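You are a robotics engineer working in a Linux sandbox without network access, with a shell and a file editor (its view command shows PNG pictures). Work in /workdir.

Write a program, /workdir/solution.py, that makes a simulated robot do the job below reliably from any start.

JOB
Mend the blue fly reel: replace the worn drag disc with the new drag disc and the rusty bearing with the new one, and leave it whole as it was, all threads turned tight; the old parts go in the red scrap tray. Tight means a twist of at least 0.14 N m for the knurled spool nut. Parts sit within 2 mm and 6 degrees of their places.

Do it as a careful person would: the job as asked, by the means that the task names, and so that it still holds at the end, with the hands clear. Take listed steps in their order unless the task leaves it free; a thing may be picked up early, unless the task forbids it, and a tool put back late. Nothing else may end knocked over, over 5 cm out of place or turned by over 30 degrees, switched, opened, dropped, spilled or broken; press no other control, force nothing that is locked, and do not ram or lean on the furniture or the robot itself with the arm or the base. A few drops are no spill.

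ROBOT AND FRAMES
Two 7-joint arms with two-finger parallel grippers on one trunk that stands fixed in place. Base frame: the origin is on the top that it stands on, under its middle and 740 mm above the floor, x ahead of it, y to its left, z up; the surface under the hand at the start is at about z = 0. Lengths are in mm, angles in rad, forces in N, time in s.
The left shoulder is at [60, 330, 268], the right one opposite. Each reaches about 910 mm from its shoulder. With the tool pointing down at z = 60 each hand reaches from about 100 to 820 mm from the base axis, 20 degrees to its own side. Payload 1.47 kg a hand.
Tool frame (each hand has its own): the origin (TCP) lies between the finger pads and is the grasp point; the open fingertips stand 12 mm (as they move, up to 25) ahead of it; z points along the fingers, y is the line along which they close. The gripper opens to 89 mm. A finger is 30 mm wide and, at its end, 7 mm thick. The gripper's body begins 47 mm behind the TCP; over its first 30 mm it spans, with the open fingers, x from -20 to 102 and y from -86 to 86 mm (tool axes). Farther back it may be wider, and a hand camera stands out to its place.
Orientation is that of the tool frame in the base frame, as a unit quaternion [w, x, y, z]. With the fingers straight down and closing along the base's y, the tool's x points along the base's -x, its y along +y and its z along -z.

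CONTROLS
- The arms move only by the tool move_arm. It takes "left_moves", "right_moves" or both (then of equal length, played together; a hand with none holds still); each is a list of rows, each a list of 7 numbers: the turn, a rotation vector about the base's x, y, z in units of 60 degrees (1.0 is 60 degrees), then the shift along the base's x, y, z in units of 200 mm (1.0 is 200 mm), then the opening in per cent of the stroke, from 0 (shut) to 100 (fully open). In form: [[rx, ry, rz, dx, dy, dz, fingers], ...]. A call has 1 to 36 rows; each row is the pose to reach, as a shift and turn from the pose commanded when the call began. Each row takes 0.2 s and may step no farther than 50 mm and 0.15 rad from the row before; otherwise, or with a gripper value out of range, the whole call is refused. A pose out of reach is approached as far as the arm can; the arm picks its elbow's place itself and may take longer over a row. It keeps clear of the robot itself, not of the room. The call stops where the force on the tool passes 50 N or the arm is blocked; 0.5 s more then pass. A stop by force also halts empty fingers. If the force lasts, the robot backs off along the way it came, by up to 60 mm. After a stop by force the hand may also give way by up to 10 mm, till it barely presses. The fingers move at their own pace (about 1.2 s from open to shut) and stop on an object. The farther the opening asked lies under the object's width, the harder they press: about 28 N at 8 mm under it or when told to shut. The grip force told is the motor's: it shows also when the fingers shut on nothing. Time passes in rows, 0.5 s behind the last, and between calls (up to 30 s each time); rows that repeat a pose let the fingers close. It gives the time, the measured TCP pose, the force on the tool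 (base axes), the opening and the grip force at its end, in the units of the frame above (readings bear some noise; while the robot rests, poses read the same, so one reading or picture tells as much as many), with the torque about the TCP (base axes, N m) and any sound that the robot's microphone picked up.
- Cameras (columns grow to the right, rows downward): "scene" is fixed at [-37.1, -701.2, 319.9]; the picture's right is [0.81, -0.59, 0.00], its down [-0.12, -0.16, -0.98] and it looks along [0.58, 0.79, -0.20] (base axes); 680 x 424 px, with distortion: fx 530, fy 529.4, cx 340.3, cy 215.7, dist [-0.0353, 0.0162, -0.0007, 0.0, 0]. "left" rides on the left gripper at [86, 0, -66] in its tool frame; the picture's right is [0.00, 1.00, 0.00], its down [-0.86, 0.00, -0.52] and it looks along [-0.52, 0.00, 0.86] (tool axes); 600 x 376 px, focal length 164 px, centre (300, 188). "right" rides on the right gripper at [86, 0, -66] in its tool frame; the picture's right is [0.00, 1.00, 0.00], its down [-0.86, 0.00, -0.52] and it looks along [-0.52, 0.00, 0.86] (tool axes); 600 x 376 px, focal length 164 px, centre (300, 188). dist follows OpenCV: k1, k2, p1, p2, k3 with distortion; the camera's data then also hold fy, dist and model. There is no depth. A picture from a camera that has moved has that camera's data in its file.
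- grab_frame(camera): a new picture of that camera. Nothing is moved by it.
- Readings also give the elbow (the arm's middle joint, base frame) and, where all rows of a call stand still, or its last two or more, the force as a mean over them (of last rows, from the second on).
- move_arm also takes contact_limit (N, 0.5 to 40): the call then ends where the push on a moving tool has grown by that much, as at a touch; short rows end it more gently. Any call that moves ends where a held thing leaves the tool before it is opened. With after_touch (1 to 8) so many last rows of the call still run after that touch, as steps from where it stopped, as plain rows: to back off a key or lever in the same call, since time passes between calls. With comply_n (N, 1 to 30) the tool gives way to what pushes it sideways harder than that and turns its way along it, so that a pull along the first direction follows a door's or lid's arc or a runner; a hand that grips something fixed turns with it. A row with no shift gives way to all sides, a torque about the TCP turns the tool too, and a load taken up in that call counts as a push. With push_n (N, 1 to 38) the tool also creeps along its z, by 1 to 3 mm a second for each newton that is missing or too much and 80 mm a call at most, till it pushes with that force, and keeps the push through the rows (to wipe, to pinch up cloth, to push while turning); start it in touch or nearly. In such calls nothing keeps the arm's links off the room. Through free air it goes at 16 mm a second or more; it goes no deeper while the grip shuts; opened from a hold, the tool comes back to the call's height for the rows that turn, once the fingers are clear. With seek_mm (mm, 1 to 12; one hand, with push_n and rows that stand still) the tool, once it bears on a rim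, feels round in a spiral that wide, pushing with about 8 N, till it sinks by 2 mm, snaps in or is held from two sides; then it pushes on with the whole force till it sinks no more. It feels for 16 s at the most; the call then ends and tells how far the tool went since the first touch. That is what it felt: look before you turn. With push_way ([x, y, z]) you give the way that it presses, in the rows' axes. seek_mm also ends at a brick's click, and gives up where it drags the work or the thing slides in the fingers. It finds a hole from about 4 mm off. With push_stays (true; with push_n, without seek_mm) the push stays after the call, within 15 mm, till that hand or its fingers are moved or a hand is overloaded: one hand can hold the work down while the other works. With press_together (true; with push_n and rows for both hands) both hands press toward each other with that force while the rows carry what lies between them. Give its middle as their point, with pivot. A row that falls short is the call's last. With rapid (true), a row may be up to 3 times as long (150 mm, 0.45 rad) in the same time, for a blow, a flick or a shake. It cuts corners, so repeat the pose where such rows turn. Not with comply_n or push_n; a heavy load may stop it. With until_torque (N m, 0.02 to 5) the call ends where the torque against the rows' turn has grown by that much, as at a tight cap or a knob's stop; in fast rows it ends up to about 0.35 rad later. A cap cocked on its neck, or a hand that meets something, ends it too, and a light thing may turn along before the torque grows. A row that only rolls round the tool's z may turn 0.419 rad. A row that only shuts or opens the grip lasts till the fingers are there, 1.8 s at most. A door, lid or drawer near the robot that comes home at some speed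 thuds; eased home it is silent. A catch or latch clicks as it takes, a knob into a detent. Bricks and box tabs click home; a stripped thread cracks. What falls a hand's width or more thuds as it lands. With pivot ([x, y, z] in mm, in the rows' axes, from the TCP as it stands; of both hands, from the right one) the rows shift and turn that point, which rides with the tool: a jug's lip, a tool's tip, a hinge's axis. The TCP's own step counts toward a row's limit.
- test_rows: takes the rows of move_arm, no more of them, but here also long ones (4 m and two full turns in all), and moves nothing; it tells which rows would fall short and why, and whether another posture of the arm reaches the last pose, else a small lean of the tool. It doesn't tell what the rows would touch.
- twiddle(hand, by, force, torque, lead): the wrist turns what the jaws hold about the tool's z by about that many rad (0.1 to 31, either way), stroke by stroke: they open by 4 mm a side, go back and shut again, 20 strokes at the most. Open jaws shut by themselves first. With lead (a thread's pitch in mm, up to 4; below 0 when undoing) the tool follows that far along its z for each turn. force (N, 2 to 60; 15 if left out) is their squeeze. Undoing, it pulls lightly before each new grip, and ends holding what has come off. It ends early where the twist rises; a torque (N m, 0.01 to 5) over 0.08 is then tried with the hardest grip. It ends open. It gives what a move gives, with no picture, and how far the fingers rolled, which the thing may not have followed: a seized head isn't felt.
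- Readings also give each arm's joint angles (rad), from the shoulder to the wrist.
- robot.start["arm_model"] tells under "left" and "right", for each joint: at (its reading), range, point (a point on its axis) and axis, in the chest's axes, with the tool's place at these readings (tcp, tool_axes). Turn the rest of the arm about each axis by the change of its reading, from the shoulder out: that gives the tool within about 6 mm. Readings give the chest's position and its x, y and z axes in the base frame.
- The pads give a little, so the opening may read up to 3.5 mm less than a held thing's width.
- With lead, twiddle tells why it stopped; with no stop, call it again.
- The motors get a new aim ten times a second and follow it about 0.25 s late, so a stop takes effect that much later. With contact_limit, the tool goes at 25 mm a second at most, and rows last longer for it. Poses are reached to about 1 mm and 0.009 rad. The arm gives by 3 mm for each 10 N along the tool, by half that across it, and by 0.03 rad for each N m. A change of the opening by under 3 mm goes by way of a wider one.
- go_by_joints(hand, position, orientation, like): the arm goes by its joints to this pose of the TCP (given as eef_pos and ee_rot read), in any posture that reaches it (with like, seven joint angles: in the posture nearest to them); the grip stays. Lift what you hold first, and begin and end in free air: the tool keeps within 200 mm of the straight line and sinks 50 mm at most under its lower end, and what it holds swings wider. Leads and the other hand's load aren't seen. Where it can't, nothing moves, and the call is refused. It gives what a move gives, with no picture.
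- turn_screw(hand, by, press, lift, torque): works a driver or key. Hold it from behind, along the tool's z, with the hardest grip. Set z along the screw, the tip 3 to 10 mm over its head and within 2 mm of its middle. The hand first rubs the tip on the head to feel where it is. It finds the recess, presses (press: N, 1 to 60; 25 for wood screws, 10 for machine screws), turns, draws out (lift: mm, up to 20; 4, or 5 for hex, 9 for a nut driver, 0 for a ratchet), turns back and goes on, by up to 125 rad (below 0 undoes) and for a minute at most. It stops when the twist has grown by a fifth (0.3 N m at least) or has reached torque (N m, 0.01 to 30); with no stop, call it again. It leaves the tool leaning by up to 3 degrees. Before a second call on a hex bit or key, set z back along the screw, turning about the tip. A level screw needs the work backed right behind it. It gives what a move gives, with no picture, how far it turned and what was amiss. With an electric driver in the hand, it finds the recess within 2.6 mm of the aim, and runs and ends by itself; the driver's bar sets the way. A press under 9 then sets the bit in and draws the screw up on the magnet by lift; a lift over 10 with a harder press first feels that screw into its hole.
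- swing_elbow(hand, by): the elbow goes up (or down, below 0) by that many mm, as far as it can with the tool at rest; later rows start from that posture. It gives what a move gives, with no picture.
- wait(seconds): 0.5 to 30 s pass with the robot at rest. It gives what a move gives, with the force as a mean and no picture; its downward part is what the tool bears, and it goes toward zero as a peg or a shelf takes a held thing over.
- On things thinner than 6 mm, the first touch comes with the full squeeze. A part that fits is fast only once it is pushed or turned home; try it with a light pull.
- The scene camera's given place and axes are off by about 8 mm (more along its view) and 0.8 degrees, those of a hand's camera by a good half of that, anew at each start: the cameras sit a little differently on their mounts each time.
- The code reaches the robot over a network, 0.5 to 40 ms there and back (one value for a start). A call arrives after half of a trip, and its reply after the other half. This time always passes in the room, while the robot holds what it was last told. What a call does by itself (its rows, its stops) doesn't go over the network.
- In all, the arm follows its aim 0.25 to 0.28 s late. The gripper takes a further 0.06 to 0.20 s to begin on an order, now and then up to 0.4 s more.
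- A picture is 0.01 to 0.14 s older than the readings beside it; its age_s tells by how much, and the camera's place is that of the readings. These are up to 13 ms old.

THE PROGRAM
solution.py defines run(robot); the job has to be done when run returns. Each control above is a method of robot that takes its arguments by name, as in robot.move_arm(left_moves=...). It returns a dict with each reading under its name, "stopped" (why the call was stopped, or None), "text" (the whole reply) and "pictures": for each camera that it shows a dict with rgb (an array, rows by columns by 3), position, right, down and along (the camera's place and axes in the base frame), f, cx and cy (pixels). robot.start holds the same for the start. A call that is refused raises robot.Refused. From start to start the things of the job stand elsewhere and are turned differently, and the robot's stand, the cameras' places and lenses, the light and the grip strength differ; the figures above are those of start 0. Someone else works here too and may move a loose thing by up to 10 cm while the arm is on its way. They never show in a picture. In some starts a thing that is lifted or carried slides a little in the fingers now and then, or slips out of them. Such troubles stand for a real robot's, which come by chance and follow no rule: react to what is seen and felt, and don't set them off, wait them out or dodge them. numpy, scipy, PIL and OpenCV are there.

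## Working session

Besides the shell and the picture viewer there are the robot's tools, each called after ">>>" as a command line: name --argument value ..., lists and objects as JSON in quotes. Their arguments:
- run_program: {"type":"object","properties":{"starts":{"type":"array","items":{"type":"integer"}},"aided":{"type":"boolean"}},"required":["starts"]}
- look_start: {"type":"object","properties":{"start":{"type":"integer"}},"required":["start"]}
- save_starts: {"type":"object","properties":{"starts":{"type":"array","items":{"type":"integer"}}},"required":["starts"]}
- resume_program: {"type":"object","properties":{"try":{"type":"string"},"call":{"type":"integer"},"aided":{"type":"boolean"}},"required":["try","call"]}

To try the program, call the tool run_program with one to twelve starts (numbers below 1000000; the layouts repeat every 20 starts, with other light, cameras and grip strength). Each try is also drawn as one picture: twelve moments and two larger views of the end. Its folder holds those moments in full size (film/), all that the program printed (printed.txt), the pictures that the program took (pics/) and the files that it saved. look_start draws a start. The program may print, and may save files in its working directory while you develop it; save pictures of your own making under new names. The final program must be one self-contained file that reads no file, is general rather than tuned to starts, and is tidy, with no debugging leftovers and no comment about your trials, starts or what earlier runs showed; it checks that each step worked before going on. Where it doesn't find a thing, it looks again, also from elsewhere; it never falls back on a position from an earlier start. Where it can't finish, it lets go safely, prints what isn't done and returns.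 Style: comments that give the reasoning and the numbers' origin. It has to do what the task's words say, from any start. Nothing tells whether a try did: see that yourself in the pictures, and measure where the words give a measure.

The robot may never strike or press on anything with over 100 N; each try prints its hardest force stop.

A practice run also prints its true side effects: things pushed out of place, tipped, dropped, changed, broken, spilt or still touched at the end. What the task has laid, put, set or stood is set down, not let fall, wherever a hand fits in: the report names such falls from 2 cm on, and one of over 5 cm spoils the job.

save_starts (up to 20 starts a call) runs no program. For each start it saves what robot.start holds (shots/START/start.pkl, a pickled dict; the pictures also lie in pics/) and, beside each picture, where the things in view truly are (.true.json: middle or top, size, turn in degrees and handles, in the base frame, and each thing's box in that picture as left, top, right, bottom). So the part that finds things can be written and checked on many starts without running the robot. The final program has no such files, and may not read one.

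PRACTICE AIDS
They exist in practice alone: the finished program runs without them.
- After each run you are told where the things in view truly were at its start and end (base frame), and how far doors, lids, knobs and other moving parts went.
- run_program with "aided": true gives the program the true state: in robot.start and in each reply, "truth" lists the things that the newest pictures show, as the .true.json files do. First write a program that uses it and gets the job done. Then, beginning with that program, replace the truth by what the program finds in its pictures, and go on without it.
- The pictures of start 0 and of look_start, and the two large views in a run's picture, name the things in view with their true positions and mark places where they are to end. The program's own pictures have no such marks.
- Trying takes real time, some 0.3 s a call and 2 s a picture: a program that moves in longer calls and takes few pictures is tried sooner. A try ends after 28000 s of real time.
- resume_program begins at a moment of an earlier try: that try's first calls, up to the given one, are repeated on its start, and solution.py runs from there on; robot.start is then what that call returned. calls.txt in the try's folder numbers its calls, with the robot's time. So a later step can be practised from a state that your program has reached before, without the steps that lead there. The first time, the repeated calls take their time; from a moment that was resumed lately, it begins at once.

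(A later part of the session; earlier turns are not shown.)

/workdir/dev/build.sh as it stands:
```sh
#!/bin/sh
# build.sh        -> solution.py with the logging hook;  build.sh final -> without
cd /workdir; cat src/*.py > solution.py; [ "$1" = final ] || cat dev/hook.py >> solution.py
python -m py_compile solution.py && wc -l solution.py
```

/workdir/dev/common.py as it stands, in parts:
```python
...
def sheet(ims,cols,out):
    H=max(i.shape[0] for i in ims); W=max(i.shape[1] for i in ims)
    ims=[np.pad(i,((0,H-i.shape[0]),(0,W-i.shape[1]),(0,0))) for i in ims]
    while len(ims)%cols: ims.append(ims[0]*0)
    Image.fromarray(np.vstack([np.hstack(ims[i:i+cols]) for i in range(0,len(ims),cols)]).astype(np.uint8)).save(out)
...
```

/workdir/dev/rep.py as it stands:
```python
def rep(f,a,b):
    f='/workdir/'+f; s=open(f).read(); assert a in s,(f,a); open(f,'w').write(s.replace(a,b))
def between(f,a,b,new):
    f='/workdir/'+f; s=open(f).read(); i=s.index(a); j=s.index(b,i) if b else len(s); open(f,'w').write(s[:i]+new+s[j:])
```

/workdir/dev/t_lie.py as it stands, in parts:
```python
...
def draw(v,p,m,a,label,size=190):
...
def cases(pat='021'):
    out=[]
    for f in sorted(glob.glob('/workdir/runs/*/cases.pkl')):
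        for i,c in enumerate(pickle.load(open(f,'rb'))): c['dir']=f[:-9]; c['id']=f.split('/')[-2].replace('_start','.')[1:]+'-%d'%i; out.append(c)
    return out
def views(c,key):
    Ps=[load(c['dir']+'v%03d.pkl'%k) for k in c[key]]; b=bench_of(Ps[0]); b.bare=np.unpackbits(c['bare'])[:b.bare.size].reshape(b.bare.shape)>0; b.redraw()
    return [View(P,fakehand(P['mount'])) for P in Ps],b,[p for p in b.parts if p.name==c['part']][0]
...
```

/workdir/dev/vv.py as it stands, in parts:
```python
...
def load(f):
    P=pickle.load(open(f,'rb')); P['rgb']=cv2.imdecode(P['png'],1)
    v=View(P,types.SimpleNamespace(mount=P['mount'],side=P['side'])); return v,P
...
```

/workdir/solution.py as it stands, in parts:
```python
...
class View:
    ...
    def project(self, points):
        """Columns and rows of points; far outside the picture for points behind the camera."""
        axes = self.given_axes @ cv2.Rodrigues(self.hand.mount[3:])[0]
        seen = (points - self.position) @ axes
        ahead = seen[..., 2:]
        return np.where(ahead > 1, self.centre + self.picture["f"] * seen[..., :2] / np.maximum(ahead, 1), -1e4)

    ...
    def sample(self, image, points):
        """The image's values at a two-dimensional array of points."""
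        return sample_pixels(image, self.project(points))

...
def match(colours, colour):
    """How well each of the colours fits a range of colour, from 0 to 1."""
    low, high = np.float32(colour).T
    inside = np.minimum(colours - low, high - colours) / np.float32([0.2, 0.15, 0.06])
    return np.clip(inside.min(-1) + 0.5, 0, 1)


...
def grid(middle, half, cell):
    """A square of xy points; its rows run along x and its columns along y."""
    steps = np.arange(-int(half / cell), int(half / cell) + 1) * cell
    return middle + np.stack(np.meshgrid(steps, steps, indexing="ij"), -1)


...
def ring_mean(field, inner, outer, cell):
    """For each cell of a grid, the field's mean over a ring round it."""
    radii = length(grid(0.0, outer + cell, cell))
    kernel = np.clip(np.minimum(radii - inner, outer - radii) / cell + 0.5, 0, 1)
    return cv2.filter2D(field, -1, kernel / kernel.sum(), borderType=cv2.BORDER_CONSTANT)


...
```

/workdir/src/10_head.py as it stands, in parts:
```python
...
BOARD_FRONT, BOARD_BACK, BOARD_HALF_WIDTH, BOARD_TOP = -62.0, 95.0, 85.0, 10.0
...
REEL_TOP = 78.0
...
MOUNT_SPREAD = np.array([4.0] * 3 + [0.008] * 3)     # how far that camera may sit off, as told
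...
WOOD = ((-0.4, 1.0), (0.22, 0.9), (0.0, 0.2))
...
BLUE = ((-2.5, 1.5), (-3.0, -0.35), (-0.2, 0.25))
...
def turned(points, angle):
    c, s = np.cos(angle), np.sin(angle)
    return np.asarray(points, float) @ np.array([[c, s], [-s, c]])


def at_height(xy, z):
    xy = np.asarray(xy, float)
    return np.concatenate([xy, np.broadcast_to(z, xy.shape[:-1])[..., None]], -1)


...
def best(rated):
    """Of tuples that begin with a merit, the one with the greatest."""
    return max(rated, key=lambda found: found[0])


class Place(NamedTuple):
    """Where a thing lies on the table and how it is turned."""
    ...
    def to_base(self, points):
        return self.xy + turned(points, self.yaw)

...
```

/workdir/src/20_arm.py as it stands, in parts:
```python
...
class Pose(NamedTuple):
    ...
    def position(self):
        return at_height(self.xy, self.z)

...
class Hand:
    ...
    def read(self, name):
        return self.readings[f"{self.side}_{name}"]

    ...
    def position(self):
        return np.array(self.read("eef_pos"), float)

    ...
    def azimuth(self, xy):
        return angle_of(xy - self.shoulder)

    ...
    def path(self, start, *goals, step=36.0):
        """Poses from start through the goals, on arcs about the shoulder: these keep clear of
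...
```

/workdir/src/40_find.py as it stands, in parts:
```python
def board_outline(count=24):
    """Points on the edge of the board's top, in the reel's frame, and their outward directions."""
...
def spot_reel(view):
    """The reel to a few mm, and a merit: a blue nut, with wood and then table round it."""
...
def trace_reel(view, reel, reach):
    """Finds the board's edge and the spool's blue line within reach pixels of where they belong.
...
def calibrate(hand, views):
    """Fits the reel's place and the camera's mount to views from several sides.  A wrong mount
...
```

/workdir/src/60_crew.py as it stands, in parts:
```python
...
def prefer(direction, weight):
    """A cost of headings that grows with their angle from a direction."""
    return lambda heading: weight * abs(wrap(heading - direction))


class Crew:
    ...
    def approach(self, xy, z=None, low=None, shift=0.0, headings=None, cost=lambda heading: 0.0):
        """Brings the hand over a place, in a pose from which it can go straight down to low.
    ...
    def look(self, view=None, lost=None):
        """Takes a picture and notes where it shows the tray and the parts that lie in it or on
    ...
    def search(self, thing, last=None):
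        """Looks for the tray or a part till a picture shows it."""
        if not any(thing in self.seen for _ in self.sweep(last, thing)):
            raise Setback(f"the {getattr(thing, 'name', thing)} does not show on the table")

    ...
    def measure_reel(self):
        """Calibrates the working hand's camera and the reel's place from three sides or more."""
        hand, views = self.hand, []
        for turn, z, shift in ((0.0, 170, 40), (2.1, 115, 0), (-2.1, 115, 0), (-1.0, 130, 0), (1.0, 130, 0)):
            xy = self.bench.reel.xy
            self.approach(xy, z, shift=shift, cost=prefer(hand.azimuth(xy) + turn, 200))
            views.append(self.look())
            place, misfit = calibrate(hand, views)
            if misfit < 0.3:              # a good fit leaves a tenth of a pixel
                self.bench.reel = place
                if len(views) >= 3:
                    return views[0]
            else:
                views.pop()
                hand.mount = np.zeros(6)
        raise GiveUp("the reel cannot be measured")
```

```bash
cd /workdir; dev/sg 034_start229 0 30 200 | tail -32; grep -h "ELB" runs/034*/log.txt | awk '{print $5}' | sort -n | awk '{a[NR]=$1} END {print NR, a[int(NR/2)], a[int(NR*.9)], a[int(NR*.99)], a[NR]}'; grep -c "ARM.*False" runs/034*/log.txt;  grep -c "leant on\|was blocked" runs/034*/log.txt | grep -v :0
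```

```text
[0 0]    sees new drag disc [542, -90, 0] e[6.2, 4.1] | new bearing [747, -24, 0] e[11.6, 5.8]
[0 0]    sees new drag disc [540, -98, 0] e[4.3, -4.5] | new bearing [746, -31, 0] e[11.3, -0.8]
[1 4]   . r n6 [379.3, -97.7, 500.4] h180 F [-0.4, 0.2, 0.1] g 88.7  
[2 5]   . l n5 [359.4, 155.2, 499.3] h180 F [-0.6, 0.2, 0.5] g 88.8  
[2 5] REST left
[4 10]   . l n20 contact=10 [359, 156, 499] h-52 F [0.3, -0.4, -0.4] g 88.8  
[5 18]   . l n13 contact=10 [419.3, 298.3, 500.6] h-5 F [-0.6, 0.4, 0.4] g 88.8  
[5 18] ELB miss 2
[7 20]    sees new drag disc [543, -107, 0] e[6.8, -12.8] | (unseen new bearing [735, -30, 4] t0) | tray [200, 141]
[7 20] REST right
[9 26]   . r n20 contact=10 [379.2, -98.9, 499] h52 F [0.5, -0.1, 0.2] g 88.7  
[10 36]   . r n14 contact=10 [419.1, -297.6, 501.3] h6 F [-0.9, -0.1, 0.3] g 88.7  
[10 36] ELB miss 4
[12 37]    sees new drag disc [536, -95, 0] e[-0.4, -0.6] | (unseen new bearing [735, -30, 4] t0) | tray [200, 147]
[12 37] REST right
[14 40]   . r n3 contact=10 [418.8, -298.7, 500.1] h5 F [0.6, 0.1, 0.1] g 88.7  
[14 40] ELB miss 1
[14 40] MEASURE_REEL left
[16 43]   . l n14 [466.8, 68.5, 167.6] h-33 F [-0.8, -0.5, 0] g 88.8  
[16 43] ELB miss 3
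[18 44]    sees (unseen new drag disc [536, -94, 5] t0)
[20 50]   . l n20 [481.6, 39.6, 116.1] h90 F [0.3, -0.1, -0.4] g 88.8  
[20 50] ELB miss 2
[22 51]    sees 
[22 51] !! measure_reel Setback('the left hand cannot get to [ -459. -1312.]')
[22 51] REST left
[24 57]   . l n16 [417.9, 297.1, 503.4] h-5 F [-1, 1, 1] g 88.8  
[25 58] ELB miss 5
[25 58] END cpu 9
1726 3 6 25 297
runs/034_start220/log.txt:1
runs/034_start221/log.txt:26
runs/034_start222/log.txt:0
runs/034_start223/log.txt:29
runs/034_start226/log.txt:9
runs/034_start227/log.txt:0
runs/034_start229/log.txt:0
runs/034_start238/log.txt:1906
runs/034_start243/log.txt:1093
runs/034_start246/log.txt:166
runs/034_start247/log.txt:0
runs/034_start249/log.txt:0
runs/034_start243/log.txt:4
runs/034_start246/log.txt:4
```

```bash
cd /workdir && cat dev/vv.py; dev/build.sh final; python - <<'E'
import sys; sys.path.insert(0,'dev')
from vv import *
ims=[]
vs=[load('runs/034_start229',n) for n in (1,2,3,4)]
for v in vs: print(spot_reel(v))
cv2.imwrite('pics/t.png',np.hstack([v.rgb for v in vs[2:]])[...,::-1])
E
```

```text
import sys,pickle,glob,types
sys.path.insert(0,'/workdir')
from solution import *
def load(f):
    P=pickle.load(open(f,'rb')); P['rgb']=cv2.imdecode(P['png'],1)
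    v=View(P,types.SimpleNamespace(mount=P['mount'],side=P['side'])); return v,P
def crop(v,pt,half=30,k=6):
    c=np.round(v.project(np.array(pt,float))).astype(int); im=np.pad(v.rgb,((half,half),(half,half),(0,0)))[c[1]:c[1]+2*half,c[0]:c[0]+2*half]
    return cv2.resize(im,None,fx=k,fy=k,interpolation=cv2.INTER_CUBIC).clip(0,255).astype(np.uint8)[...,::-1].copy(),(lambda p:tuple(np.round((v.project(np.array(p,float))-c+half+0.5)*k).astype(int).tolist()))
PARTS={p.name:p for p in reel_parts()}
def bench_of(f):
    s=pickle.load(open(f,'rb'))
    b=Bench(reel_parts()); b.bare=np.unpackbits(s['bare'])[:b.bare.size].reshape(b.bare.shape)>0
    b.reel=Place(*s['reel']); b.tray=Place(*s['tray'])
    for p,d in zip(b.parts,s['parts']): p.__dict__.update(d)
    b.redraw(); return b
1843 solution.pyTraceback (most recent call last):
  File "<stdin>", line 4, in <module>
TypeError: load() takes 1 positional argument but 2 were given
```

View /workdir/pics/t.png

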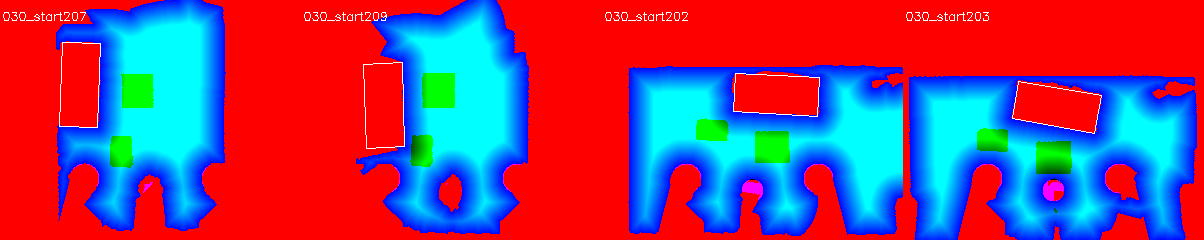

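```bash
cd /workdir && python - <<'E'
import sys; sys.path.insert(0,'dev')
from vv import *
ims=[]
vs=[load('runs/034_start229/v%03d.pkl'%n)[0] for n in (1,2,3,4)]
for v in vs: print(spot_reel(v))
im=np.hstack([v.rgb for v in vs[2:]])[...,::-1].copy(); t=np.hstack([v.table for v in vs[2:]]); im[t^ndimage.binary_erosion(t)]=(0,255,0)
cv2.imwrite('pics/t.png',im)
E
```

```text
(np.float32(0.4381888), Place(xy=array([509. ,  34.6]), yaw=np.float64(1.5707963267948966)))
(np.float32(0.6155274), Place(xy=array([500.9,  45.6]), yaw=np.float64(1.5707963267948966)))
(np.float32(0.58106816), Place(xy=array([491.9,  38.7]), yaw=np.float64(1.5707963267948966)))
(np.float32(0.25058866), Place(xy=array([500.4048134 ,  40.58231441]), yaw=np.float64(-1.6406094968746698)))[ WARN:0@2.627] global loadsave.cpp:1063 imwrite_ Unsupported depth image for selected encoder is fallbacked to CV_8U.
```

View /workdir/pics/t.png

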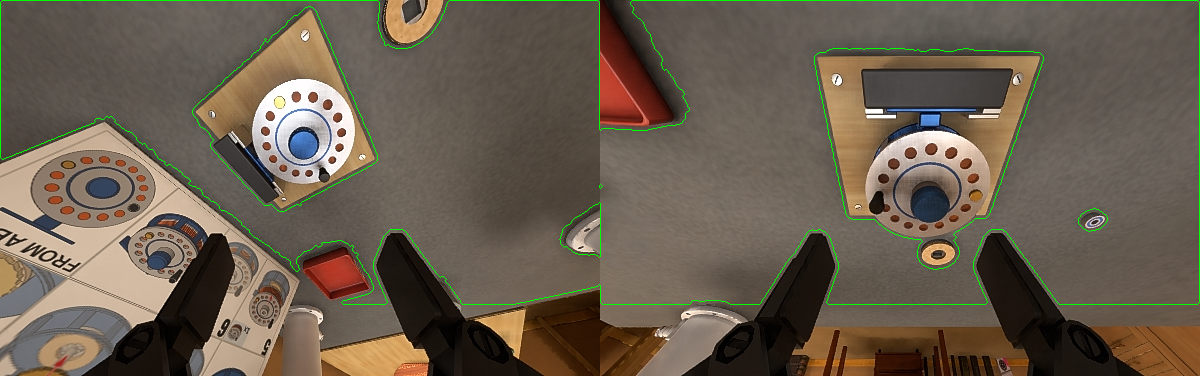

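```bash
cd /workdir && python - <<'E'
import sys; sys.path.insert(0,'dev')
from rep import *
between('src/40_find.py','def spot_reel','def trace_reel','''def fit_board(view, near, reach, yaws):
    """The place within reach, and with one of the turns, where the board's edge shows best, and
    as a merit the share of that edge at which the wood ends."""
    points, outward = board_outline()
    middles, wood = grid(near, reach, 1.5).reshape(-1, 1, 2), match(view.colours, WOOD)
    rated = []
    for yaw in yaws:
        inside, outside = (view.sample(wood, at_height(middles + turned(points + k * outward, yaw), BOARD_TOP))
                           for k in (-3, 3))
        step = (inside - outside).mean(1)
        rated.append((step.max(), Place(middles[step.argmax(), 0], yaw)))
    return best(rated)


def spot_reel(view):
    """The reel to a few mm, and a merit: a blue nut, with wood and then table round it.  The nut
    stands off the board's middle, so the board's outline gives the reel's turn."""
    cell = 3.0
    cells = grid(view.position[:2], 1.4 * view.position[2], cell)
    blue = view.sample(match(view.colours, BLUE), at_height(cells, REEL_TOP - 5))
    merit = ((ring_mean(blue, 0, 13, cell) - ring_mean(blue, 20, 32, cell))
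             * ring_mean(view.sample(match(view.colours, WOOD), at_height(cells, BOARD_TOP)), 60, 85, cell)
             * ring_mean(view.sample(view.table, at_height(cells, 0.0)), 110, 130, cell))
    return fit_board(view, cells.reshape(-1, 2)[merit.argmax()], 15.0, np.radians(np.arange(-180, 180, 2)))


''')
between('src/40_find.py','def calibrate','def spot_tray','''def calibrate(hand, views, reel):
    """Fits the reel's place and the camera's mount to views from several sides.  A wrong mount
    makes the reel seem to move with the hand, which is what tells the two apart.  Gives the place
    and the least number of points that fit in any one view."""
    def misfits(values):
        hand.mount = values[3:] * MOUNT_SPREAD
        place = Place(values[:2], values[2])
        return [((view.project(at_height(place.to_base(points[:, :2]), points[:, 2])) - pixels) * across).sum(1)
                for view, (points, pixels, across) in zip(views, traces)]

    places = [fit_board(view, reel.xy, 30.0, reel.yaw + np.radians(np.arange(-4, 5)))[1] for view in views]
    values = np.array([*places[0].xy, places[0].yaw, *hand.mount / MOUNT_SPREAD])
    for reach in (5, 3, 2, 1.5):
        traces = [trace_reel(view, place, reach) for view, place in zip(views, places)]
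        values = least_squares(lambda values: np.concatenate([*misfits(values), 0.2 * values[3:]]), values,
                               loss="soft_l1" if reach == 5 else "cauchy", f_scale=reach / 8, x_scale="jac").x
        places = [Place(values[:2], values[2])] * len(views)
    return places[0], min((np.abs(misfit) < 0.4).sum() for misfit in misfits(values))


''')
E
dev/build.sh final; cat > dev/t_cal.py <<'E'
import sys,re; sys.path.insert(0,'dev')
from vv import *
import time
for d in sys.argv[1:]:
    L=re.findall(r'PIC v(\d+) measure_reel',open(d+'/log.txt').read())
    vs=[load(d+'/v%s.pkl'%n) for n in L]; out=''
    for side in ('left','right'):
        vv=[(v,P) for v,P in vs if P['side']==side]
        if not vv: continue
        h=types.SimpleNamespace(mount=np.zeros(6)); reel=Place(*vv[0][1]['reel'])
        for v,P in vv: v.hand=h
        ns=[]
        for k in range(1,len(vv)+1):
            reel,n=calibrate(h,[v for v,_ in vv[:k]],reel); ns.append(int(n))
        out+=' %s %s %.1f'%(ns,np.round(reel.xy,1),np.degrees(reel.yaw))
    print(d[5:],out,flush=True)
E
export OMP_NUM_THREADS=1; (python dev/t_cal.py runs/034_start* > /tmp/a.txt &  python dev/t_cal.py runs/030_start* > /tmp/b.txt; wait); cat /tmp/a.txt /tmp/b.txt
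```

```text
1846 solution.py
034_start220  [115, 86, 85] [348.6  -0. ] 0.3 [115, 113, 89] [348.    0.5] -0.1
034_start221  [116, 82, 81] [247.7   0.4] -0.5 [117, 117, 86] [247.7  -0. ] -0.1
034_start222  [117, 92, 92] [198.4 -99.6] -0.4 [117, 114, 87] [197.9 -99.4] -0.0
034_start223  [120, 101, 102] [148.3  -0.6] 0.0 [118, 105, 97] [148.4   0.4] 0.4
034_start226  [120, 92, 90] [147.9 -49.5] 0.5 [120, 113, 88] [147.1 -49.7] 0.6
034_start227  [126, 98, 98] [500.6  47.6] 89.6 [114, 86, 87] [500.2  48.4] 89.6
034_start229  [125, 99] [500.7  47.9] 90.1
034_start238  [115, 88, 86] [198.4  49.6] -0.3 [119, 116, 94] [198.2  50.5] 0.1
034_start243  [116, 98, 98] [148.1   0.7] -0.4 [124, 108, 94] [147.6   0.2] -0.3
034_start246  [114, 101, 99] [147.8 -50.6] -0.3 [116, 108, 88] [148.4 -50.1] 0.1
034_start247  [124, 97, 98] [500.8  47.7] 89.8 [109, 95, 93] [500.1  47.9] 89.5
034_start249  [126, 100, 100] [499.8  48.3] 89.8 [115, 94, 95] [499.3  48.1] 89.8
030_start200  [116, 86, 86] [347.8   0.7] -0.2 [113, 113, 87] [3.473e+02 1.000e-01] -0.2
030_start201  [115, 83, 82] [248.    0.4] -0.1 [113, 112, 88] [247.5  -0. ] -0.1
030_start202  [118, 96, 96] [198.5 -99.9] -0.4 [115, 115, 82] [197.8 -99.2] 0.9
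030_start203  [119, 88, 88] [147.6   0.3] 1.0 [118, 112, 95] [147.8  -0.2] 0.2
030_start204  [116, 88, 89] [ 2.976e+02 -2.000e-01] 0.0 [114, 114, 89] [298.3  -0.6] 0.5
030_start205  [114, 91, 90] [297.8   0.8] -0.0 [111, 111, 86] [297.4   0.3] 0.8
030_start206  [118, 89, 89] [148.4 -50.3] 0.1 [118, 115, 94] [148.2 -49.5] 0.4
030_start207  [126, 99, 99] [499.9  48.4] 89.9 [117, 86, 84] [499.8  47.6] 89.9
030_start208  [117, 84, 84] [ 247.5 -100.5] -0.5 [117, 117, 87] [ 248.6 -100.3] -0.1
030_start209  [126, 100, 100] [500.   47.1] 90.0 [112, 82, 82] [500.3  47.8] 89.4
030_start210  [117, 97, 93] [198.1 -50.7] -0.0 [117, 117, 89] [198.2 -50.1] 0.0
030_start218  [115, 89, 89] [197.4  50.7] 0.0 [118, 116, 92] [197.5  50.1] 0.1
```

```bash
cd /workdir && python - <<'E'
import sys; sys.path.insert(0,'dev')
from rep import *
rep('src/60_crew.py','''            self.approach(xy, z, shift=shift, cost=prefer(hand.azimuth(xy) + turn, 200))
            views.append(self.look())
            place, misfit = calibrate(hand, views)
            if misfit < 0.3:              # a good fit leaves a tenth of a pixel
''','''            try:
                self.approach(xy, z, shift=shift, cost=prefer(hand.azimuth(xy) + turn, 200))
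            except Setback:
                continue
            views.append(self.look())
            place, fitting = calibrate(hand, views, self.bench.reel)
            if fitting > 55:              # of 128 points, of which the reel hides up to a third
''')
E
for s in 238 243 246 223 221 226; do echo == $s; grep "ARM" runs/034_start$s/log.txt | sed 's/\.0//g' | awk '{k=$2; if(k!=p){print; p=k}}' | cut -c1-120 | head -12; done
```

```text
== 238
[173 474] ARM right False room -79 start 240 pose 30/33 pt 1 [-146, -548, 241] to [-38, -153, 112]
[398 836] ARM right False room -64 start 122 pose 63/64 pt 2 [372, 32, 256] to [180, 210, 57]
[669 1138] ARM right False room -21 start 245 pose 20/21 pt 1 [-238, -360, 299] to [99, -129, 173]
[682 1150] ARM right True room 20 start 20 pose 0/8 pt 1 [-222, -407, 340] to [210, -176, 173]
[859 1470] ARM right False room -5 start 181 pose 24/25 pt 1 [-233, -381, 315] to [98, -132, 173]
[884 1508] ARM right False room -123 start 138 pose 38/39 pt 1 [-199, -466, 197] to [-43, -152, 173]
[1044 1830] ARM right False room -25 start 241 pose 32/35 pt 1 [-73, -599, 295] to [-118, -194, 173]
[1052 1841] ARM right True room 15 start 15 pose 1/22 pt 1 [-36, -607, 335] to [-94, -195, 173]
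[1120 1897] ARM right True room 12 start 55 pose 5/8 pt 1 [-232, -364, 332] to [90, -93, 173]
[1124 1900] ARM right True room 12 start 12 pose 0/37 pt 1 [-232, -363, 332] to [119, -128, 173]
[1261 2161] ARM right False room -81 start 201 pose 42/60 pt 1 [-239, -309, 239] to [121, -161, 32]
[1293 2189] ARM right False room -74 start 156 pose 23/26 pt 0 [-233, -262, 246] to [125, -127, 173]
== 243
[207 552] ARM right False room -177 start 116 pose 90/95 pt 4 [-129, -594, 127] to [330, -370, 24]
[299 741] ARM left True room 15 start 169 pose 52/53 pt 3 [187, 625, 319] to [390, 283, 25]
[312 779] ARM left True room 15 start 15 pose 0/55 pt 3 [175, 627, 329] to [390, 320, 29]
[765 1560] ARM right False room -2 start 181 pose 70/71 pt 2 [221, -589, 317] to [390, -360, 23]
[774 1579] ARM right True room -53 start -53 pose 0/41 pt 0 [-75, -599, 267] to [419, -298, 500]
[894 1826] ARM left False room -37 start 179 pose 66/67 pt 1 [-13, 622, 283] to [390, 320, 41]
[905 1877] ARM left True room 26 start 26 pose 0/26 pt 2 [236, 613, 327] to [419, 298, 500]
[1178 2372] ARM left False room -102 start 100 pose 88/93 pt 4 [-20, 635, 91] to [390, 320, 25]
[1198 2430] ARM left True room 18 start 18 pose 0/14 pt 2 [273, -101, 338] to [159, -125, 121]
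[1250 2524] ARM left True room 11 start 157 pose 33/34 pt 0 [104, 39, 331] to [199, -227, 29]
[1262 2560] ARM left False room -85 start 22 pose 88/95 pt 1 [-27, 616, 234] to [390, 320, 23]
[1709 3315] ARM left False room -95 start 114 pose 75/81 pt 1 [-7, 620, 223] to [390, 300, 31]
== 246
[194 547] ARM right True room 19 start 238 pose 29/30 pt 1 [-44, -57, 339] to [272, 233, 121]
[370 821] ARM right True room 16 start 53 pose 10/11 pt 0 [275, -131, 336] to [335, 319, 124]
[374 825] ARM right True room 16 start 18 pose 6/15 pt 0 [288, -146, 336] to [376, 252, 124]
[378 829] ARM right True room 18 start 18 pose 1/13 pt 0 [305, -170, 338] to [319, 232, 124]
[382 833] ARM right False room 2 start 24 pose 49/50 pt 2 [377, -50, 322] to [360, 259, 29]
[407 868] ARM right True room 22 start 37 pose 42/43 pt 2 [-0, 42, 342] to [110, 130, 25]
[438 924] ARM right True room 25 start 72 pose 10/13 pt 0 [332, -226, 345] to [178, 174, 124]
[442 928] ARM right False room -26 start 26 pose 14/15 pt 0 [356, -279, 294] to [134, 129, 38]
[464 956] ARM right False room -42 start 102 pose 31/32 pt 2 [415, -85, 278] to [360, 260, 38]
[538 1015] ARM right False room 7 start 38 pose 47/48 pt 2 [8, 40, 327] to [114, 132, 25]
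[557 1046] ARM right True room 10 start 82 pose 23/24 pt 2 [-14, 47, 330] to [110, 130, 23]
[587 1091] ARM right True room 15 start 57 pose 10/13 pt 0 [334, -224, 335] to [180, 175, 124]
== 223
[240 715] ARM right False room -50 start 107 pose 49/50 pt 2 [329, 66, 269] to [180, 120, 24]
[475 1101] ARM left False room -30 start 166 pose 36/37 pt 2 [351, 116, 290] to [191, -129, 27]
[491 1125] ARM left False room 3 start 100 pose 42/43 pt 1 [-49, 605, 323] to [277, 317, 113]
[781 1601] ARM right True room 16 start 36 pose 8/9 pt 0 [252, -108, 336] to [249, 317, 29]
[797 1623] ARM right True room 28 start 88 pose 6/11 pt 1 [-189, -480, 348] to [19, -104, 24]
[1123 2152] ARM right False room -142 start 242 pose 26/30 pt 1 [-218, -385, 165] to [15, -132, 112]
== 221
[451 924] ARM right False room -86 start 86 pose 48/52 pt 2 [423, -69, 234] to [210, 150, 56]
[551 1080] ARM left False room 6 start 235 pose 27/28 pt 0 [-106, 85, 326] to [283, -66, 173]
== 226
[29 52] ARM right False room -35 start 162 pose 50/54 pt 4 [-238, -141, 276] to [147, -50, 115]
[421 1027] ARM right True room 15 start 102 pose 65/66 pt 2 [265, 41, 335] to [150, 100, 40]
[546 1284] ARM right True room 20 start 153 pose 20/21 pt 2 [322, -5, 340] to [150, 100, 53]
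```

```bash
cd /workdir && cat > dev/leaf.py <<'E'
import sys,pickle,glob,re,numpy as np
for d in sys.argv[1:]:
    last=None; log=open(d+'/log.txt').read()
    for f in sorted(glob.glob(d+'/v*.pkl')):
        for t in pickle.load(open(f,'rb'))['truth']:
            if 'leaf' in t['name']:
                c=np.array(t['centre'][:2]); n=re.search(r'\[(\d+) \d+\] PIC '+f[-8:-4],log)[1]
                if last and np.abs(c-last[1]).max()>1.5: print(d[5:],'calls',last[0],n,last[1],c)
                last=(n,c)
E
python dev/leaf.py runs/034_start2{26,43,46}; grep -h "leant on\|was blocked" runs/034_start24[36]/log.txt | sed -E 's/stopped in row.*measured one//; s/\.0//g; s/hardest press.*//' | cut -c1-230
```

```text
034_start226 calls 408 442 [ 401. -141.] [ 409. -139.]
034_start226 calls 535 560 [ 409. -139.] [ 418. -137.]
034_start243 calls 1165 1201 [416. -17.] [439. -29.]
034_start246 calls 381 421 [ 402. -141.] [ 414. -142.]
[1190 2418]   . move_arm l left_mo=17 contact=4 [159.9, -130.2, 36.8] h138 F [-0.1, 0, -0.1] g 49.1 el [173, 61, 308] j [1.2, 1.3, -0.2, -2.8]  the left forearm leant on something, up to 8 N
[1191 2421]   . move_arm l left_mo=20 contact=3 [160.3, -129.9, 27.4] h138 F [-0.4, 0.7, 1.7] g 49.1 el [176, 57, 303] j [1.2, 1.3, -0.2, -2.8] stopped in row 9 (left hand): the force on the tool changed by as much as was asked; t
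[1195 2428]   . move_arm l left_mo=8 contact=15 [173, -142.8, 112.5] h139 F [-0.1, -0.9, -0.5] g 57.2 el [190, 65, 318] j [1.1, 1.2, -0, -2.7]  the left forearm leant on something, up to 6 N
[1795 3440]   . move_arm l left_mo=5 [259.8, -211, 58.3] h-70 F [0.1, 0.5, -0.7] g 49.8 el [271, 168, 401] j [0.5, 1, 0.8, -0.8]  the left forearm leant on something, up to 75 N 
[400 860]   . move_arm r right_m=20 contact=6 [359.8, 260.1, 58.6] h-76 F [0.1, 0.2, 0.2] g 55.5 el [285, -216, 424] j [0.3, 0.9, 0.8, 2.5]  the right forearm leant on something, up to 8 N
[401 861]   . move_arm r right_m=5 contact=6 [359.8, 259.4, 43.4] h-76 F [-0.6, 0, 0.2] g 55.5 el [289, -210, 417] j [0.3, 0.9, 0.8, 2.5]  the right forearm leant on something, up to 9 N
[402 863]   . move_arm r right_m=5 contact=6 [359.3, 260.3, 31.3] h-76 F [-0.2, 0.2, 0.5] g 55.5 el [289, -206, 408] j [0.4, 0.9, 0.8, 2.5]  the right forearm leant on something, up to 12 N
[403 863]   . move_arm r right_m=1 [359.7, 257.4, 27.4] h-76 F [0.3, -0.6, 0.6] g 55.5 el [289, -207, 407] j [0.4, 0.9, 0.8, 2.5]  the right forearm leant on something, up to 10 N
```

```bash
cd /workdir && dev/rl 034.247 | tail -22; dev/rl 034.220 | tail -20; dev/rl 034.221 | tail -16
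```

```text
204  L 2 n6 m 0.81 [244.4,53,3.2] tilt 3 dir 73 TRUE [245,53,4] t0 err 0.9
232  L 3 n6 m 0.81 [244.8,53.3,3.4] tilt 1 dir 161 TRUE [245,53,4] t0 err 0.5
277 DROP clutch plate at d=67 ('-> d=93',[442,-25,7],[-4,19],'tilt',169)
277 !! lay_aside ('the clutch plate has left the fingers')
304  L 4 n6 m 0.64 [441.1,-25.2,10.6] tilt 171 dir 83 TRUE [442,-25,7] t169 err 1.1
308 GRIP #0 m -73 (best -73) [441.7,-20.3,31] h83 rel 44 lean -30 -> 66 w47 clear 1.1
312 !! salvage ('met something on their way down')
340  L 5 n6 m 0.68 [441.5,-25.2,10.6] tilt 172 dir 85 TRUE [442,-25,7] t169 err 0.8
343 GRIP #0 m -99 (best -99) [441.9,-20.3,31] h85 rel 46 lean -30 -> 66 w47 clear 1
347 !! salvage ('met something on their way down')
375  L 6 n6 m 0.68 [441.5,-25.1,10.5] tilt 172 dir 86 TRUE [442,-25,7] t169 err 0.9
380 GRIP #0 m -110 (best -110) [441.8,-21.6,28.3] h-94 rel -133 lean 30 -> -44 w47 clear 0.6
384 !! salvage ('met something on their way down')
411  L 7 n6 m 0.66 [441.6,-25.3,10.4] tilt 175 dir 66 TRUE [442,-25,7] t169 err 0.9
414 GRIP #0 m -115 (best -115) [438.9,-23.1,37.6] h141 rel 102 lean -40 -> 66 w47 clear 0.9
422 !! salvage ('did not close on the clutch plate')
451  L 8 n6 m 0.66 [440.1,-27.5,10.7] tilt 173 dir 92 TRUE [440,-27,7] t170 err 0.5
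454 GRIP #0 m -113 (best -113) [441.2,-31,28] h107 rel 68 lean -30 -> 66 w47 clear 0.6
458 !! salvage ('met something on their way down')
486  L 9 n6 m 0.66 [440,-27.6,10.9] tilt 171 dir 89 TRUE [440,-27,7] t170 err 0.3
491 GRIP #0 m -123 (best -123) [429.1,-21.1,35.3] h-31 rel -71 lean 60 -> -44 w47 clear 1.1
500 !! salvage ('did not close on the clutch plate')
872  L 30 n1 m 0.45 [583.5,206.5,10] tilt 75 dir 116 TRUE [353,40,37] t73 err 285.7
876  L 31 n1 m 0.61 [451.8,314.6,24.8] tilt 16 dir -141 TRUE [353,40,37] t73 err 292
880  L 32 n1 m 0.61 [575.2,319.6,12.1] tilt 54 dir -95 TRUE [353,40,37] t73 err 357.9
885  L 33 n1 m 0.27 [465.1,382.5,10.3] tilt 109 dir 90 TRUE [353,40,37] t73 err 361.6
912  L 34 n6 m 0.00 [589.3,290.4,2.2] tilt 80 dir -78 TRUE [353,40,37] t73 err 345.9
943  L 35 n6 m 0.05 [459.9,313.4,28.3] tilt 75 dir -35 TRUE [353,40,37] t73 err 293.6
952  L 36 n1 m 0.17 [758.3,152.6,16.3] tilt 49 dir 1 TRUE [353,40,37] t73 err 421.3
963  L 37 n2 m 0.06 [547.9,188.5,18.8] tilt 64 dir -71 TRUE [353,40,37] t73 err 245.6
969  L 38 n1 m 0.01 [695,-357.9,9.8] tilt 96 dir 95 TRUE [353,40,37] t73 err 525.2
974 GRIP #0 m -110 (best -110) [447.3,20.6,41.9] h178 rel 136 lean -20 -> 66 w22 clear 0.4
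978 !! salvage ('met something on their way down')
1007  L 39 n6 m 0.20 [438.2,17.9,20.8] tilt 82 dir 2 TRUE [353,40,37] t73 err 89.7
1010 GRIP #0 m -104 (best -104) [447.6,18.3,37.9] h182 rel 140 lean -10 -> 66 w22 clear 0.4
1014 !! salvage ('met something on their way down')
1043  L 40 n6 m 0.22 [438.1,15.5,22.8] tilt 82 dir 0 TRUE [353,40,37] t73 err 89.9
1046 GRIP #0 m -103 (best -103) [447.5,15.5,39.9] h180 rel 139 lean -10 -> 66 w22 clear 1.1
1059 !! salvage ('did not close on the new bearing')
1089  L 41 n6 m 0.20 [438.1,19,22.2] tilt 81 dir 1 TRUE [353,40,37] t73 err 89.1
1099 GRIP #0 m -132 (best -132) [447.5,19.2,39.3] h181 rel 139 lean -10 -> 66 w22 clear 0.7
1103 !! salvage ('met something on their way down')
400  L 6 n1 m 0.22 [371.6,-32.3,76.5] tilt 79 dir -179 TRUE [289,186,17] t165 err 238.3
406  L 7 n1 m 0.99 [289.9,186.5,30.7] tilt 166 dir -92 TRUE [289,186,17] t165 err 4.5
439  L 8 n6 m 0.66 [288.9,188.3,26.3] tilt 166 dir -82 TRUE [289,186,17] t165 err 0.5
444 GRIP #0 m -95 (best -95) [318.7,207,46.8] h-52 rel -117 lean -20 -> 60 w20 clear 2.9
514  L 9 n6 m 0.08 [288.5,-203.8,42.7] tilt 98 dir 65 TRUE [295,-222,48] t76 err 28.1
518  L 10 n1 m 0.20 [619.4,-386.9,44.7] tilt 67 dir -122 TRUE [295,-222,48] t76 err 363.2
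522  L 11 n1 m 0.21 [367,-30,65.3] tilt 89 dir 179 TRUE [295,-222,48] t76 err 202.7
526  L 12 n1 m 0.28 [349.2,-1.3,60.8] tilt 81 dir 6 TRUE [295,-222,48] t76 err 231.2
530  L 13 n1 m 0.22 [367.9,-30.5,63.9] tilt 77 dir 179 TRUE [295,-222,48] t76 err 202.7
534  L 14 n1 m 0.20 [307.6,-4.8,96.6] tilt 66 dir 10 TRUE [295,-222,48] t76 err 226
540  L 15 n1 m 0.26 [328.6,-1,92.5] tilt 79 dir -178 TRUE [295,-222,48] t76 err 226.8
544  L 16 n1 m 0.19 [361.4,14.5,49.9] tilt 67 dir -178 TRUE [295,-222,48] t76 err 243.1
548  L 17 n1 m 0.11 [123.1,415.3,54] tilt 132 dir 65 TRUE [295,-222,48] t76 err 665.8
572  L 18 n4 m 0.10 [364.2,-4.7,48.3] tilt 102 dir -169 TRUE [295,-222,48] t76 err 223.5
588  L 19 n3 m 0.11 [357.7,-7.5,41.3] tilt 106 dir -177 TRUE [295,-222,48] t76 err 220.7
595  L 20 n1 m 0.08 [648.5,-380.6,50.1] tilt 105 dir 177 TRUE [295,-222,48] t76 err 378.5
```

```bash
cd /workdir && dev/rl 034.220 | sed -n '/DROP new bearing/,$p' | head -16; dev/sg 034_start247 308 312; dev/sg 034_start247 380 384;  cat dev/casecrop.py; cat dev/t_lie.py
```

```text
574 DROP new bearing at d=46 ('-> d=40',[353,40,37],[21,53],'tilt',73)
601  L 7 n6 m 0.14 [438.6,-28.5,19.5] tilt 82 dir -0 TRUE [353,40,37] t73 err 111.1
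628  L 8 n6 m 0.20 [438.2,-17.7,22.1] tilt 82 dir -5 TRUE [353,40,37] t73 err 104.2
631 GRIP #0 m -76 (best -76) [450.5,-18.7,39.7] h175 rel 137 lean -10 -> 66 w22 clear 2.3
639 !! salvage ('did not close on the new bearing')
667  L 9 n6 m 0.20 [438.3,-16.1,21.6] tilt 81 dir 2 TRUE [353,40,37] t73 err 103.4
671  L 10 n1 m 0.36 [676.9,288.7,10.3] tilt 69 dir 132 TRUE [353,40,37] t73 err 409.3
676  L 11 n1 m 0.43 [669.8,260.6,11.9] tilt 112 dir -45 TRUE [353,40,37] t73 err 386.9
680  L 12 n1 m 0.35 [292.7,0.1,65.2] tilt 78 dir 2 TRUE [353,40,37] t73 err 77.5
684  L 13 n1 m 0.38 [262.1,-28.2,29.5] tilt 70 dir 152 TRUE [353,40,37] t73 err 114
688  L 14 n1 m 0.41 [735.2,-334.5,9.5] tilt 64 dir -147 TRUE [353,40,37] t73 err 535.8
694  L 15 n1 m 0.44 [581.7,205.5,11.4] tilt 74 dir 117 TRUE [353,40,37] t73 err 283.5
698  L 16 n1 m 0.45 [451.4,314,25] tilt 171 dir -170 TRUE [353,40,37] t73 err 291.4
702  L 17 n1 m 0.62 [575.5,322.5,8.8] tilt 34 dir -73 TRUE [353,40,37] t73 err 360.7
707  L 18 n1 m 0.26 [473.6,382.6,10.7] tilt 72 dir -89 TRUE [353,40,37] t73 err 364
734  L 19 n6 m 0.00 [578.3,314.5,-1] tilt 81 dir -93 TRUE [353,40,37] t73 err 357
[308 652]   . r n1 [441.2, -20.5, 117.9] h83 F [-0.4, -0.6, -0.4] g 52.6  
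[308 652] GRIP #0 merit -73 (best -73) [441.7, -20.3, 31] h83 rel 44 lean -30 -> 66 w47 clear 1.1
[309 652]   . r n1 [441.1, -20.7, 117.4] h83 F [-0.6, -0.2, 0.6] g 52.6  
[310 657]   . r n20 contact=6 [441.5, -20.2, 59.3] h83 F [-0.1, 0.6, 0.5] g 52.6  
[311 658]   . r n5 contact=6 [441.2, -20.6, 45.1] h83 F [0.5, 0, 0.5] g 52.6  
[312 660]   . r n5 contact=6 [441.6, -20.8, 36.1] h83 F [-0.7, -0.8, 0.7] g 52.6  STOP 5: contact; the commanded pose now lies on the row's line, as far along as the tool
[312 660] !! salvage Setback('the fingers met something on their way down')
[312 660] !! retrieve Setback('the fingers met something on their way down')
[312 660] !! recover Setback('the fingers met something on their way down')
[312 660] RECOVER right clutch plate
[380 777]   . r n1 [442.3, -21.8, 117.5] h-94 F [0.2, -0.6, 0.8] g 52.8  
[380 777] GRIP #0 merit -110 (best -110) [441.8, -21.6, 28.3] h-94 rel -133 lean 30 -> -44 w47 clear 0.6
[381 778]   . r n1 [442.3, -21.8, 117.5] h-94 F [-1, 0.3, 0.3] g 52.8  
[382 782]   . r n20 contact=6 [442.7, -22, 59.6] h-94 F [0.3, 0.1, 0] g 52.8  
[383 784]   . r n6 contact=6 [442.3, -21.9, 41.8] h-94 F [0.5, -0.5, -0.1] g 52.8  
[384 785]   . r n5 contact=6 [442.5, -22.5, 35] h-94 F [-1, -0.8, 0.7] g 52.8  STOP 5: contact; the commanded pose now lies on the row's line, as far along as the tool go
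[384 785] !! salvage Setback('the fingers met something on their way down')
[384 785] !! retrieve Setback('the fingers met something on their way down')
[384 785] !! recover Setback('the fingers met something on their way down')
[384 785] RECOVER right clutch plate
import sys; A=sys.argv[1:]; __name__='x'
exec(open('/workdir/dev/t_lie.py').read())
ims=[]; C={c['id']:c for c in cases()}
for i in A:
    c=C[i.rstrip('+')]; V,b,p=views(c,'close')
    if not i.endswith('+'): p.edges=p.edges[:0]
    ims+=[draw(v,p,c['lie'][1],c['lie'][2],f"{i} t{c['truth'] and c['truth']['tilt']}",190) for v in (V*2)[:6]]
sheet(ims,6,'/workdir/pics/lie.png')
import sys; args=sys.argv[1:]
exec(open('/workdir/dev/common.py').read())
exec(os.environ.get('X',''))
def heights_for(self,part,xy):
    near=self.reel.box_distance(xy,(68,50),(18,0))<part.radius
    return part.face/2-1+0*near, part.radius+np.where(near,60,15)
if not hasattr(Bench,'heights_for'): Bench.heights_for=heights_for
def bench_of(P):
    b=Bench(reel_parts()); b.reel=Place(*P['reel']); b.tray=Place(*P['tray']); b.from_tall=b.from_edge=b.from_tall+100
    for p,(n,o,xy,l) in zip(b.parts,P['parts']):
        p.on_spindle,p.xy,p.level=o,xy,l
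        if not o and l>10: p.xy=None
    return b
def draw(v,p,m,a,label,size=190):
    cc=v.project(m); half=max(14,1.6*p.radius/v.pixel_size(m)); sc=size/(2*half); M=np.array([[sc,0,size/2-sc*cc[0]],[0,sc,size/2-sc*cc[1]]])
    im=cv2.warpAffine(v.rgb,M,(size,size),flags=cv2.INTER_CUBIC); im=np.clip(255*(np.maximum(im,0)/max(np.percentile(im,99.5),1))**0.7,0,255).astype(np.uint8)
    for r,z in p.edges:
        for q in v.project(m+r*spokes(a,20)+(z-p.face/2)*a):
            q=M@[*q,1]
            if abs(q).max()<1e4: cv2.circle(im,tuple(int(round(x)) for x in q),1,(0,255,0) if z else (255,0,255),-1)
    cv2.putText(im,label,(3,14),0,0.42,(255,255,0),1); return im

def cases(pat='021'):
    out=[]
    for f in sorted(glob.glob('/workdir/runs/*/cases.pkl')):
        for i,c in enumerate(pickle.load(open(f,'rb'))): c['dir']=f[:-9]; c['id']=f.split('/')[-2].replace('_start','.')[1:]+'-%d'%i; out.append(c)
    return out
def views(c,key):
    Ps=[load(c['dir']+'v%03d.pkl'%k) for k in c[key]]; b=bench_of(Ps[0]); b.bare=np.unpackbits(c['bare'])[:b.bare.size].reshape(b.bare.shape)>0; b.redraw()
    return [View(P,fakehand(P['mount'])) for P in Ps],b,[p for p in b.parts if p.name==c['part']][0]
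def errs(c,p,m,a):
    t=c['truth']; tilt=np.degrees(np.arccos(a[2])); dt=abs(tilt-t['tilt'])
    if p.either_way: dt=min(dt,abs(180-tilt-t['tilt']))
    return length(m+a*(t['size'][2]-p.face)/2-t['centre']),dt
def one(c):
    V,b,p=views(c,'close'); t0=time.time()
    s,m,a=find_lie(V,p,np.array(c['truth']['centre'][:2])+[10,-10],REACH,b,[])
    e,dt=errs(c,p,m,a)
    return c['id'],p.name,c['truth']['tilt'],s,e,dt,time.time()-t0,[draw(v,p,m,a,f"{c['id']} t{c['truth']['tilt']} {s:.2f} e{e:.0f}/{dt:.0f}",160) for v in V][:3]
if __name__=='__main__':
    import multiprocessing as mp
    cv2.setNumThreads(1); REACH=float(args[0]); C=[c for c in cases() if len(c['close'])>3 and c['truth'] and length(c['around']-c['truth']['centre'][:2])<100 and (len(args)<2 or c['id'] in args or c['part'].replace(' ','') in args)]
    R=mp.Pool(os.cpu_count()).map(one,C,1); ims=[]
    for n in sorted({r[1] for r in R}):
        g=[r for r in R if r[1]==n and r[4]<3 and r[5]<10]; bad=[r for r in R if r[1]==n and not(r[4]<3 and r[5]<10)]
        print(n,len(g),'ok',g and 'share %.2f..%.2f e %.1f dt %.1f'%(min(r[3] for r in g),np.median([r[3] for r in g]),np.mean([r[4] for r in g]),np.mean([r[5] for r in g])),'| bad',len(bad),*['%s(t%d s%.2f e%.0f/%.0f)'%(r[0],*r[2:6]) for r in sorted(bad,key=lambda r:-r[4]-r[5])[:6]])
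        for r in bad+(g if len(C)<9 else []): ims+=r[7]
    print('time %.1f'%np.mean([r[6] for r in R]))
    if ims: sheet(ims[:54],9,'/workdir/pics/lie.png')
```

```bash
cd /workdir && dev/build.sh final && cat > dev/truecrop.py <<'E'
import sys; A=sys.argv[1:]; __name__='x'
exec(open('/workdir/dev/t_lie.py').read())
ims=[]; C={c['id']:c for c in cases()}
for i in A:
    c=C[i.rstrip('+')]; V,b,p=views(c,'close')
    m=c['lie'][1]
    if not i.endswith('+'): p.edges=p.edges[:0]; m=np.array(c['truth']['centre'],float)
    ims+=[draw(v,p,m,c['lie'][2],f"{i} t{c['truth'] and c['truth']['tilt']}",170) for v in (V*2)[:6]]
sheet(ims,6,'/workdir/pics/lie.png')
E
python dev/truecrop.py 34.220-7 34.220-8+ 34.221-9 34.247-4+
```

```text
1849 solution.py
```

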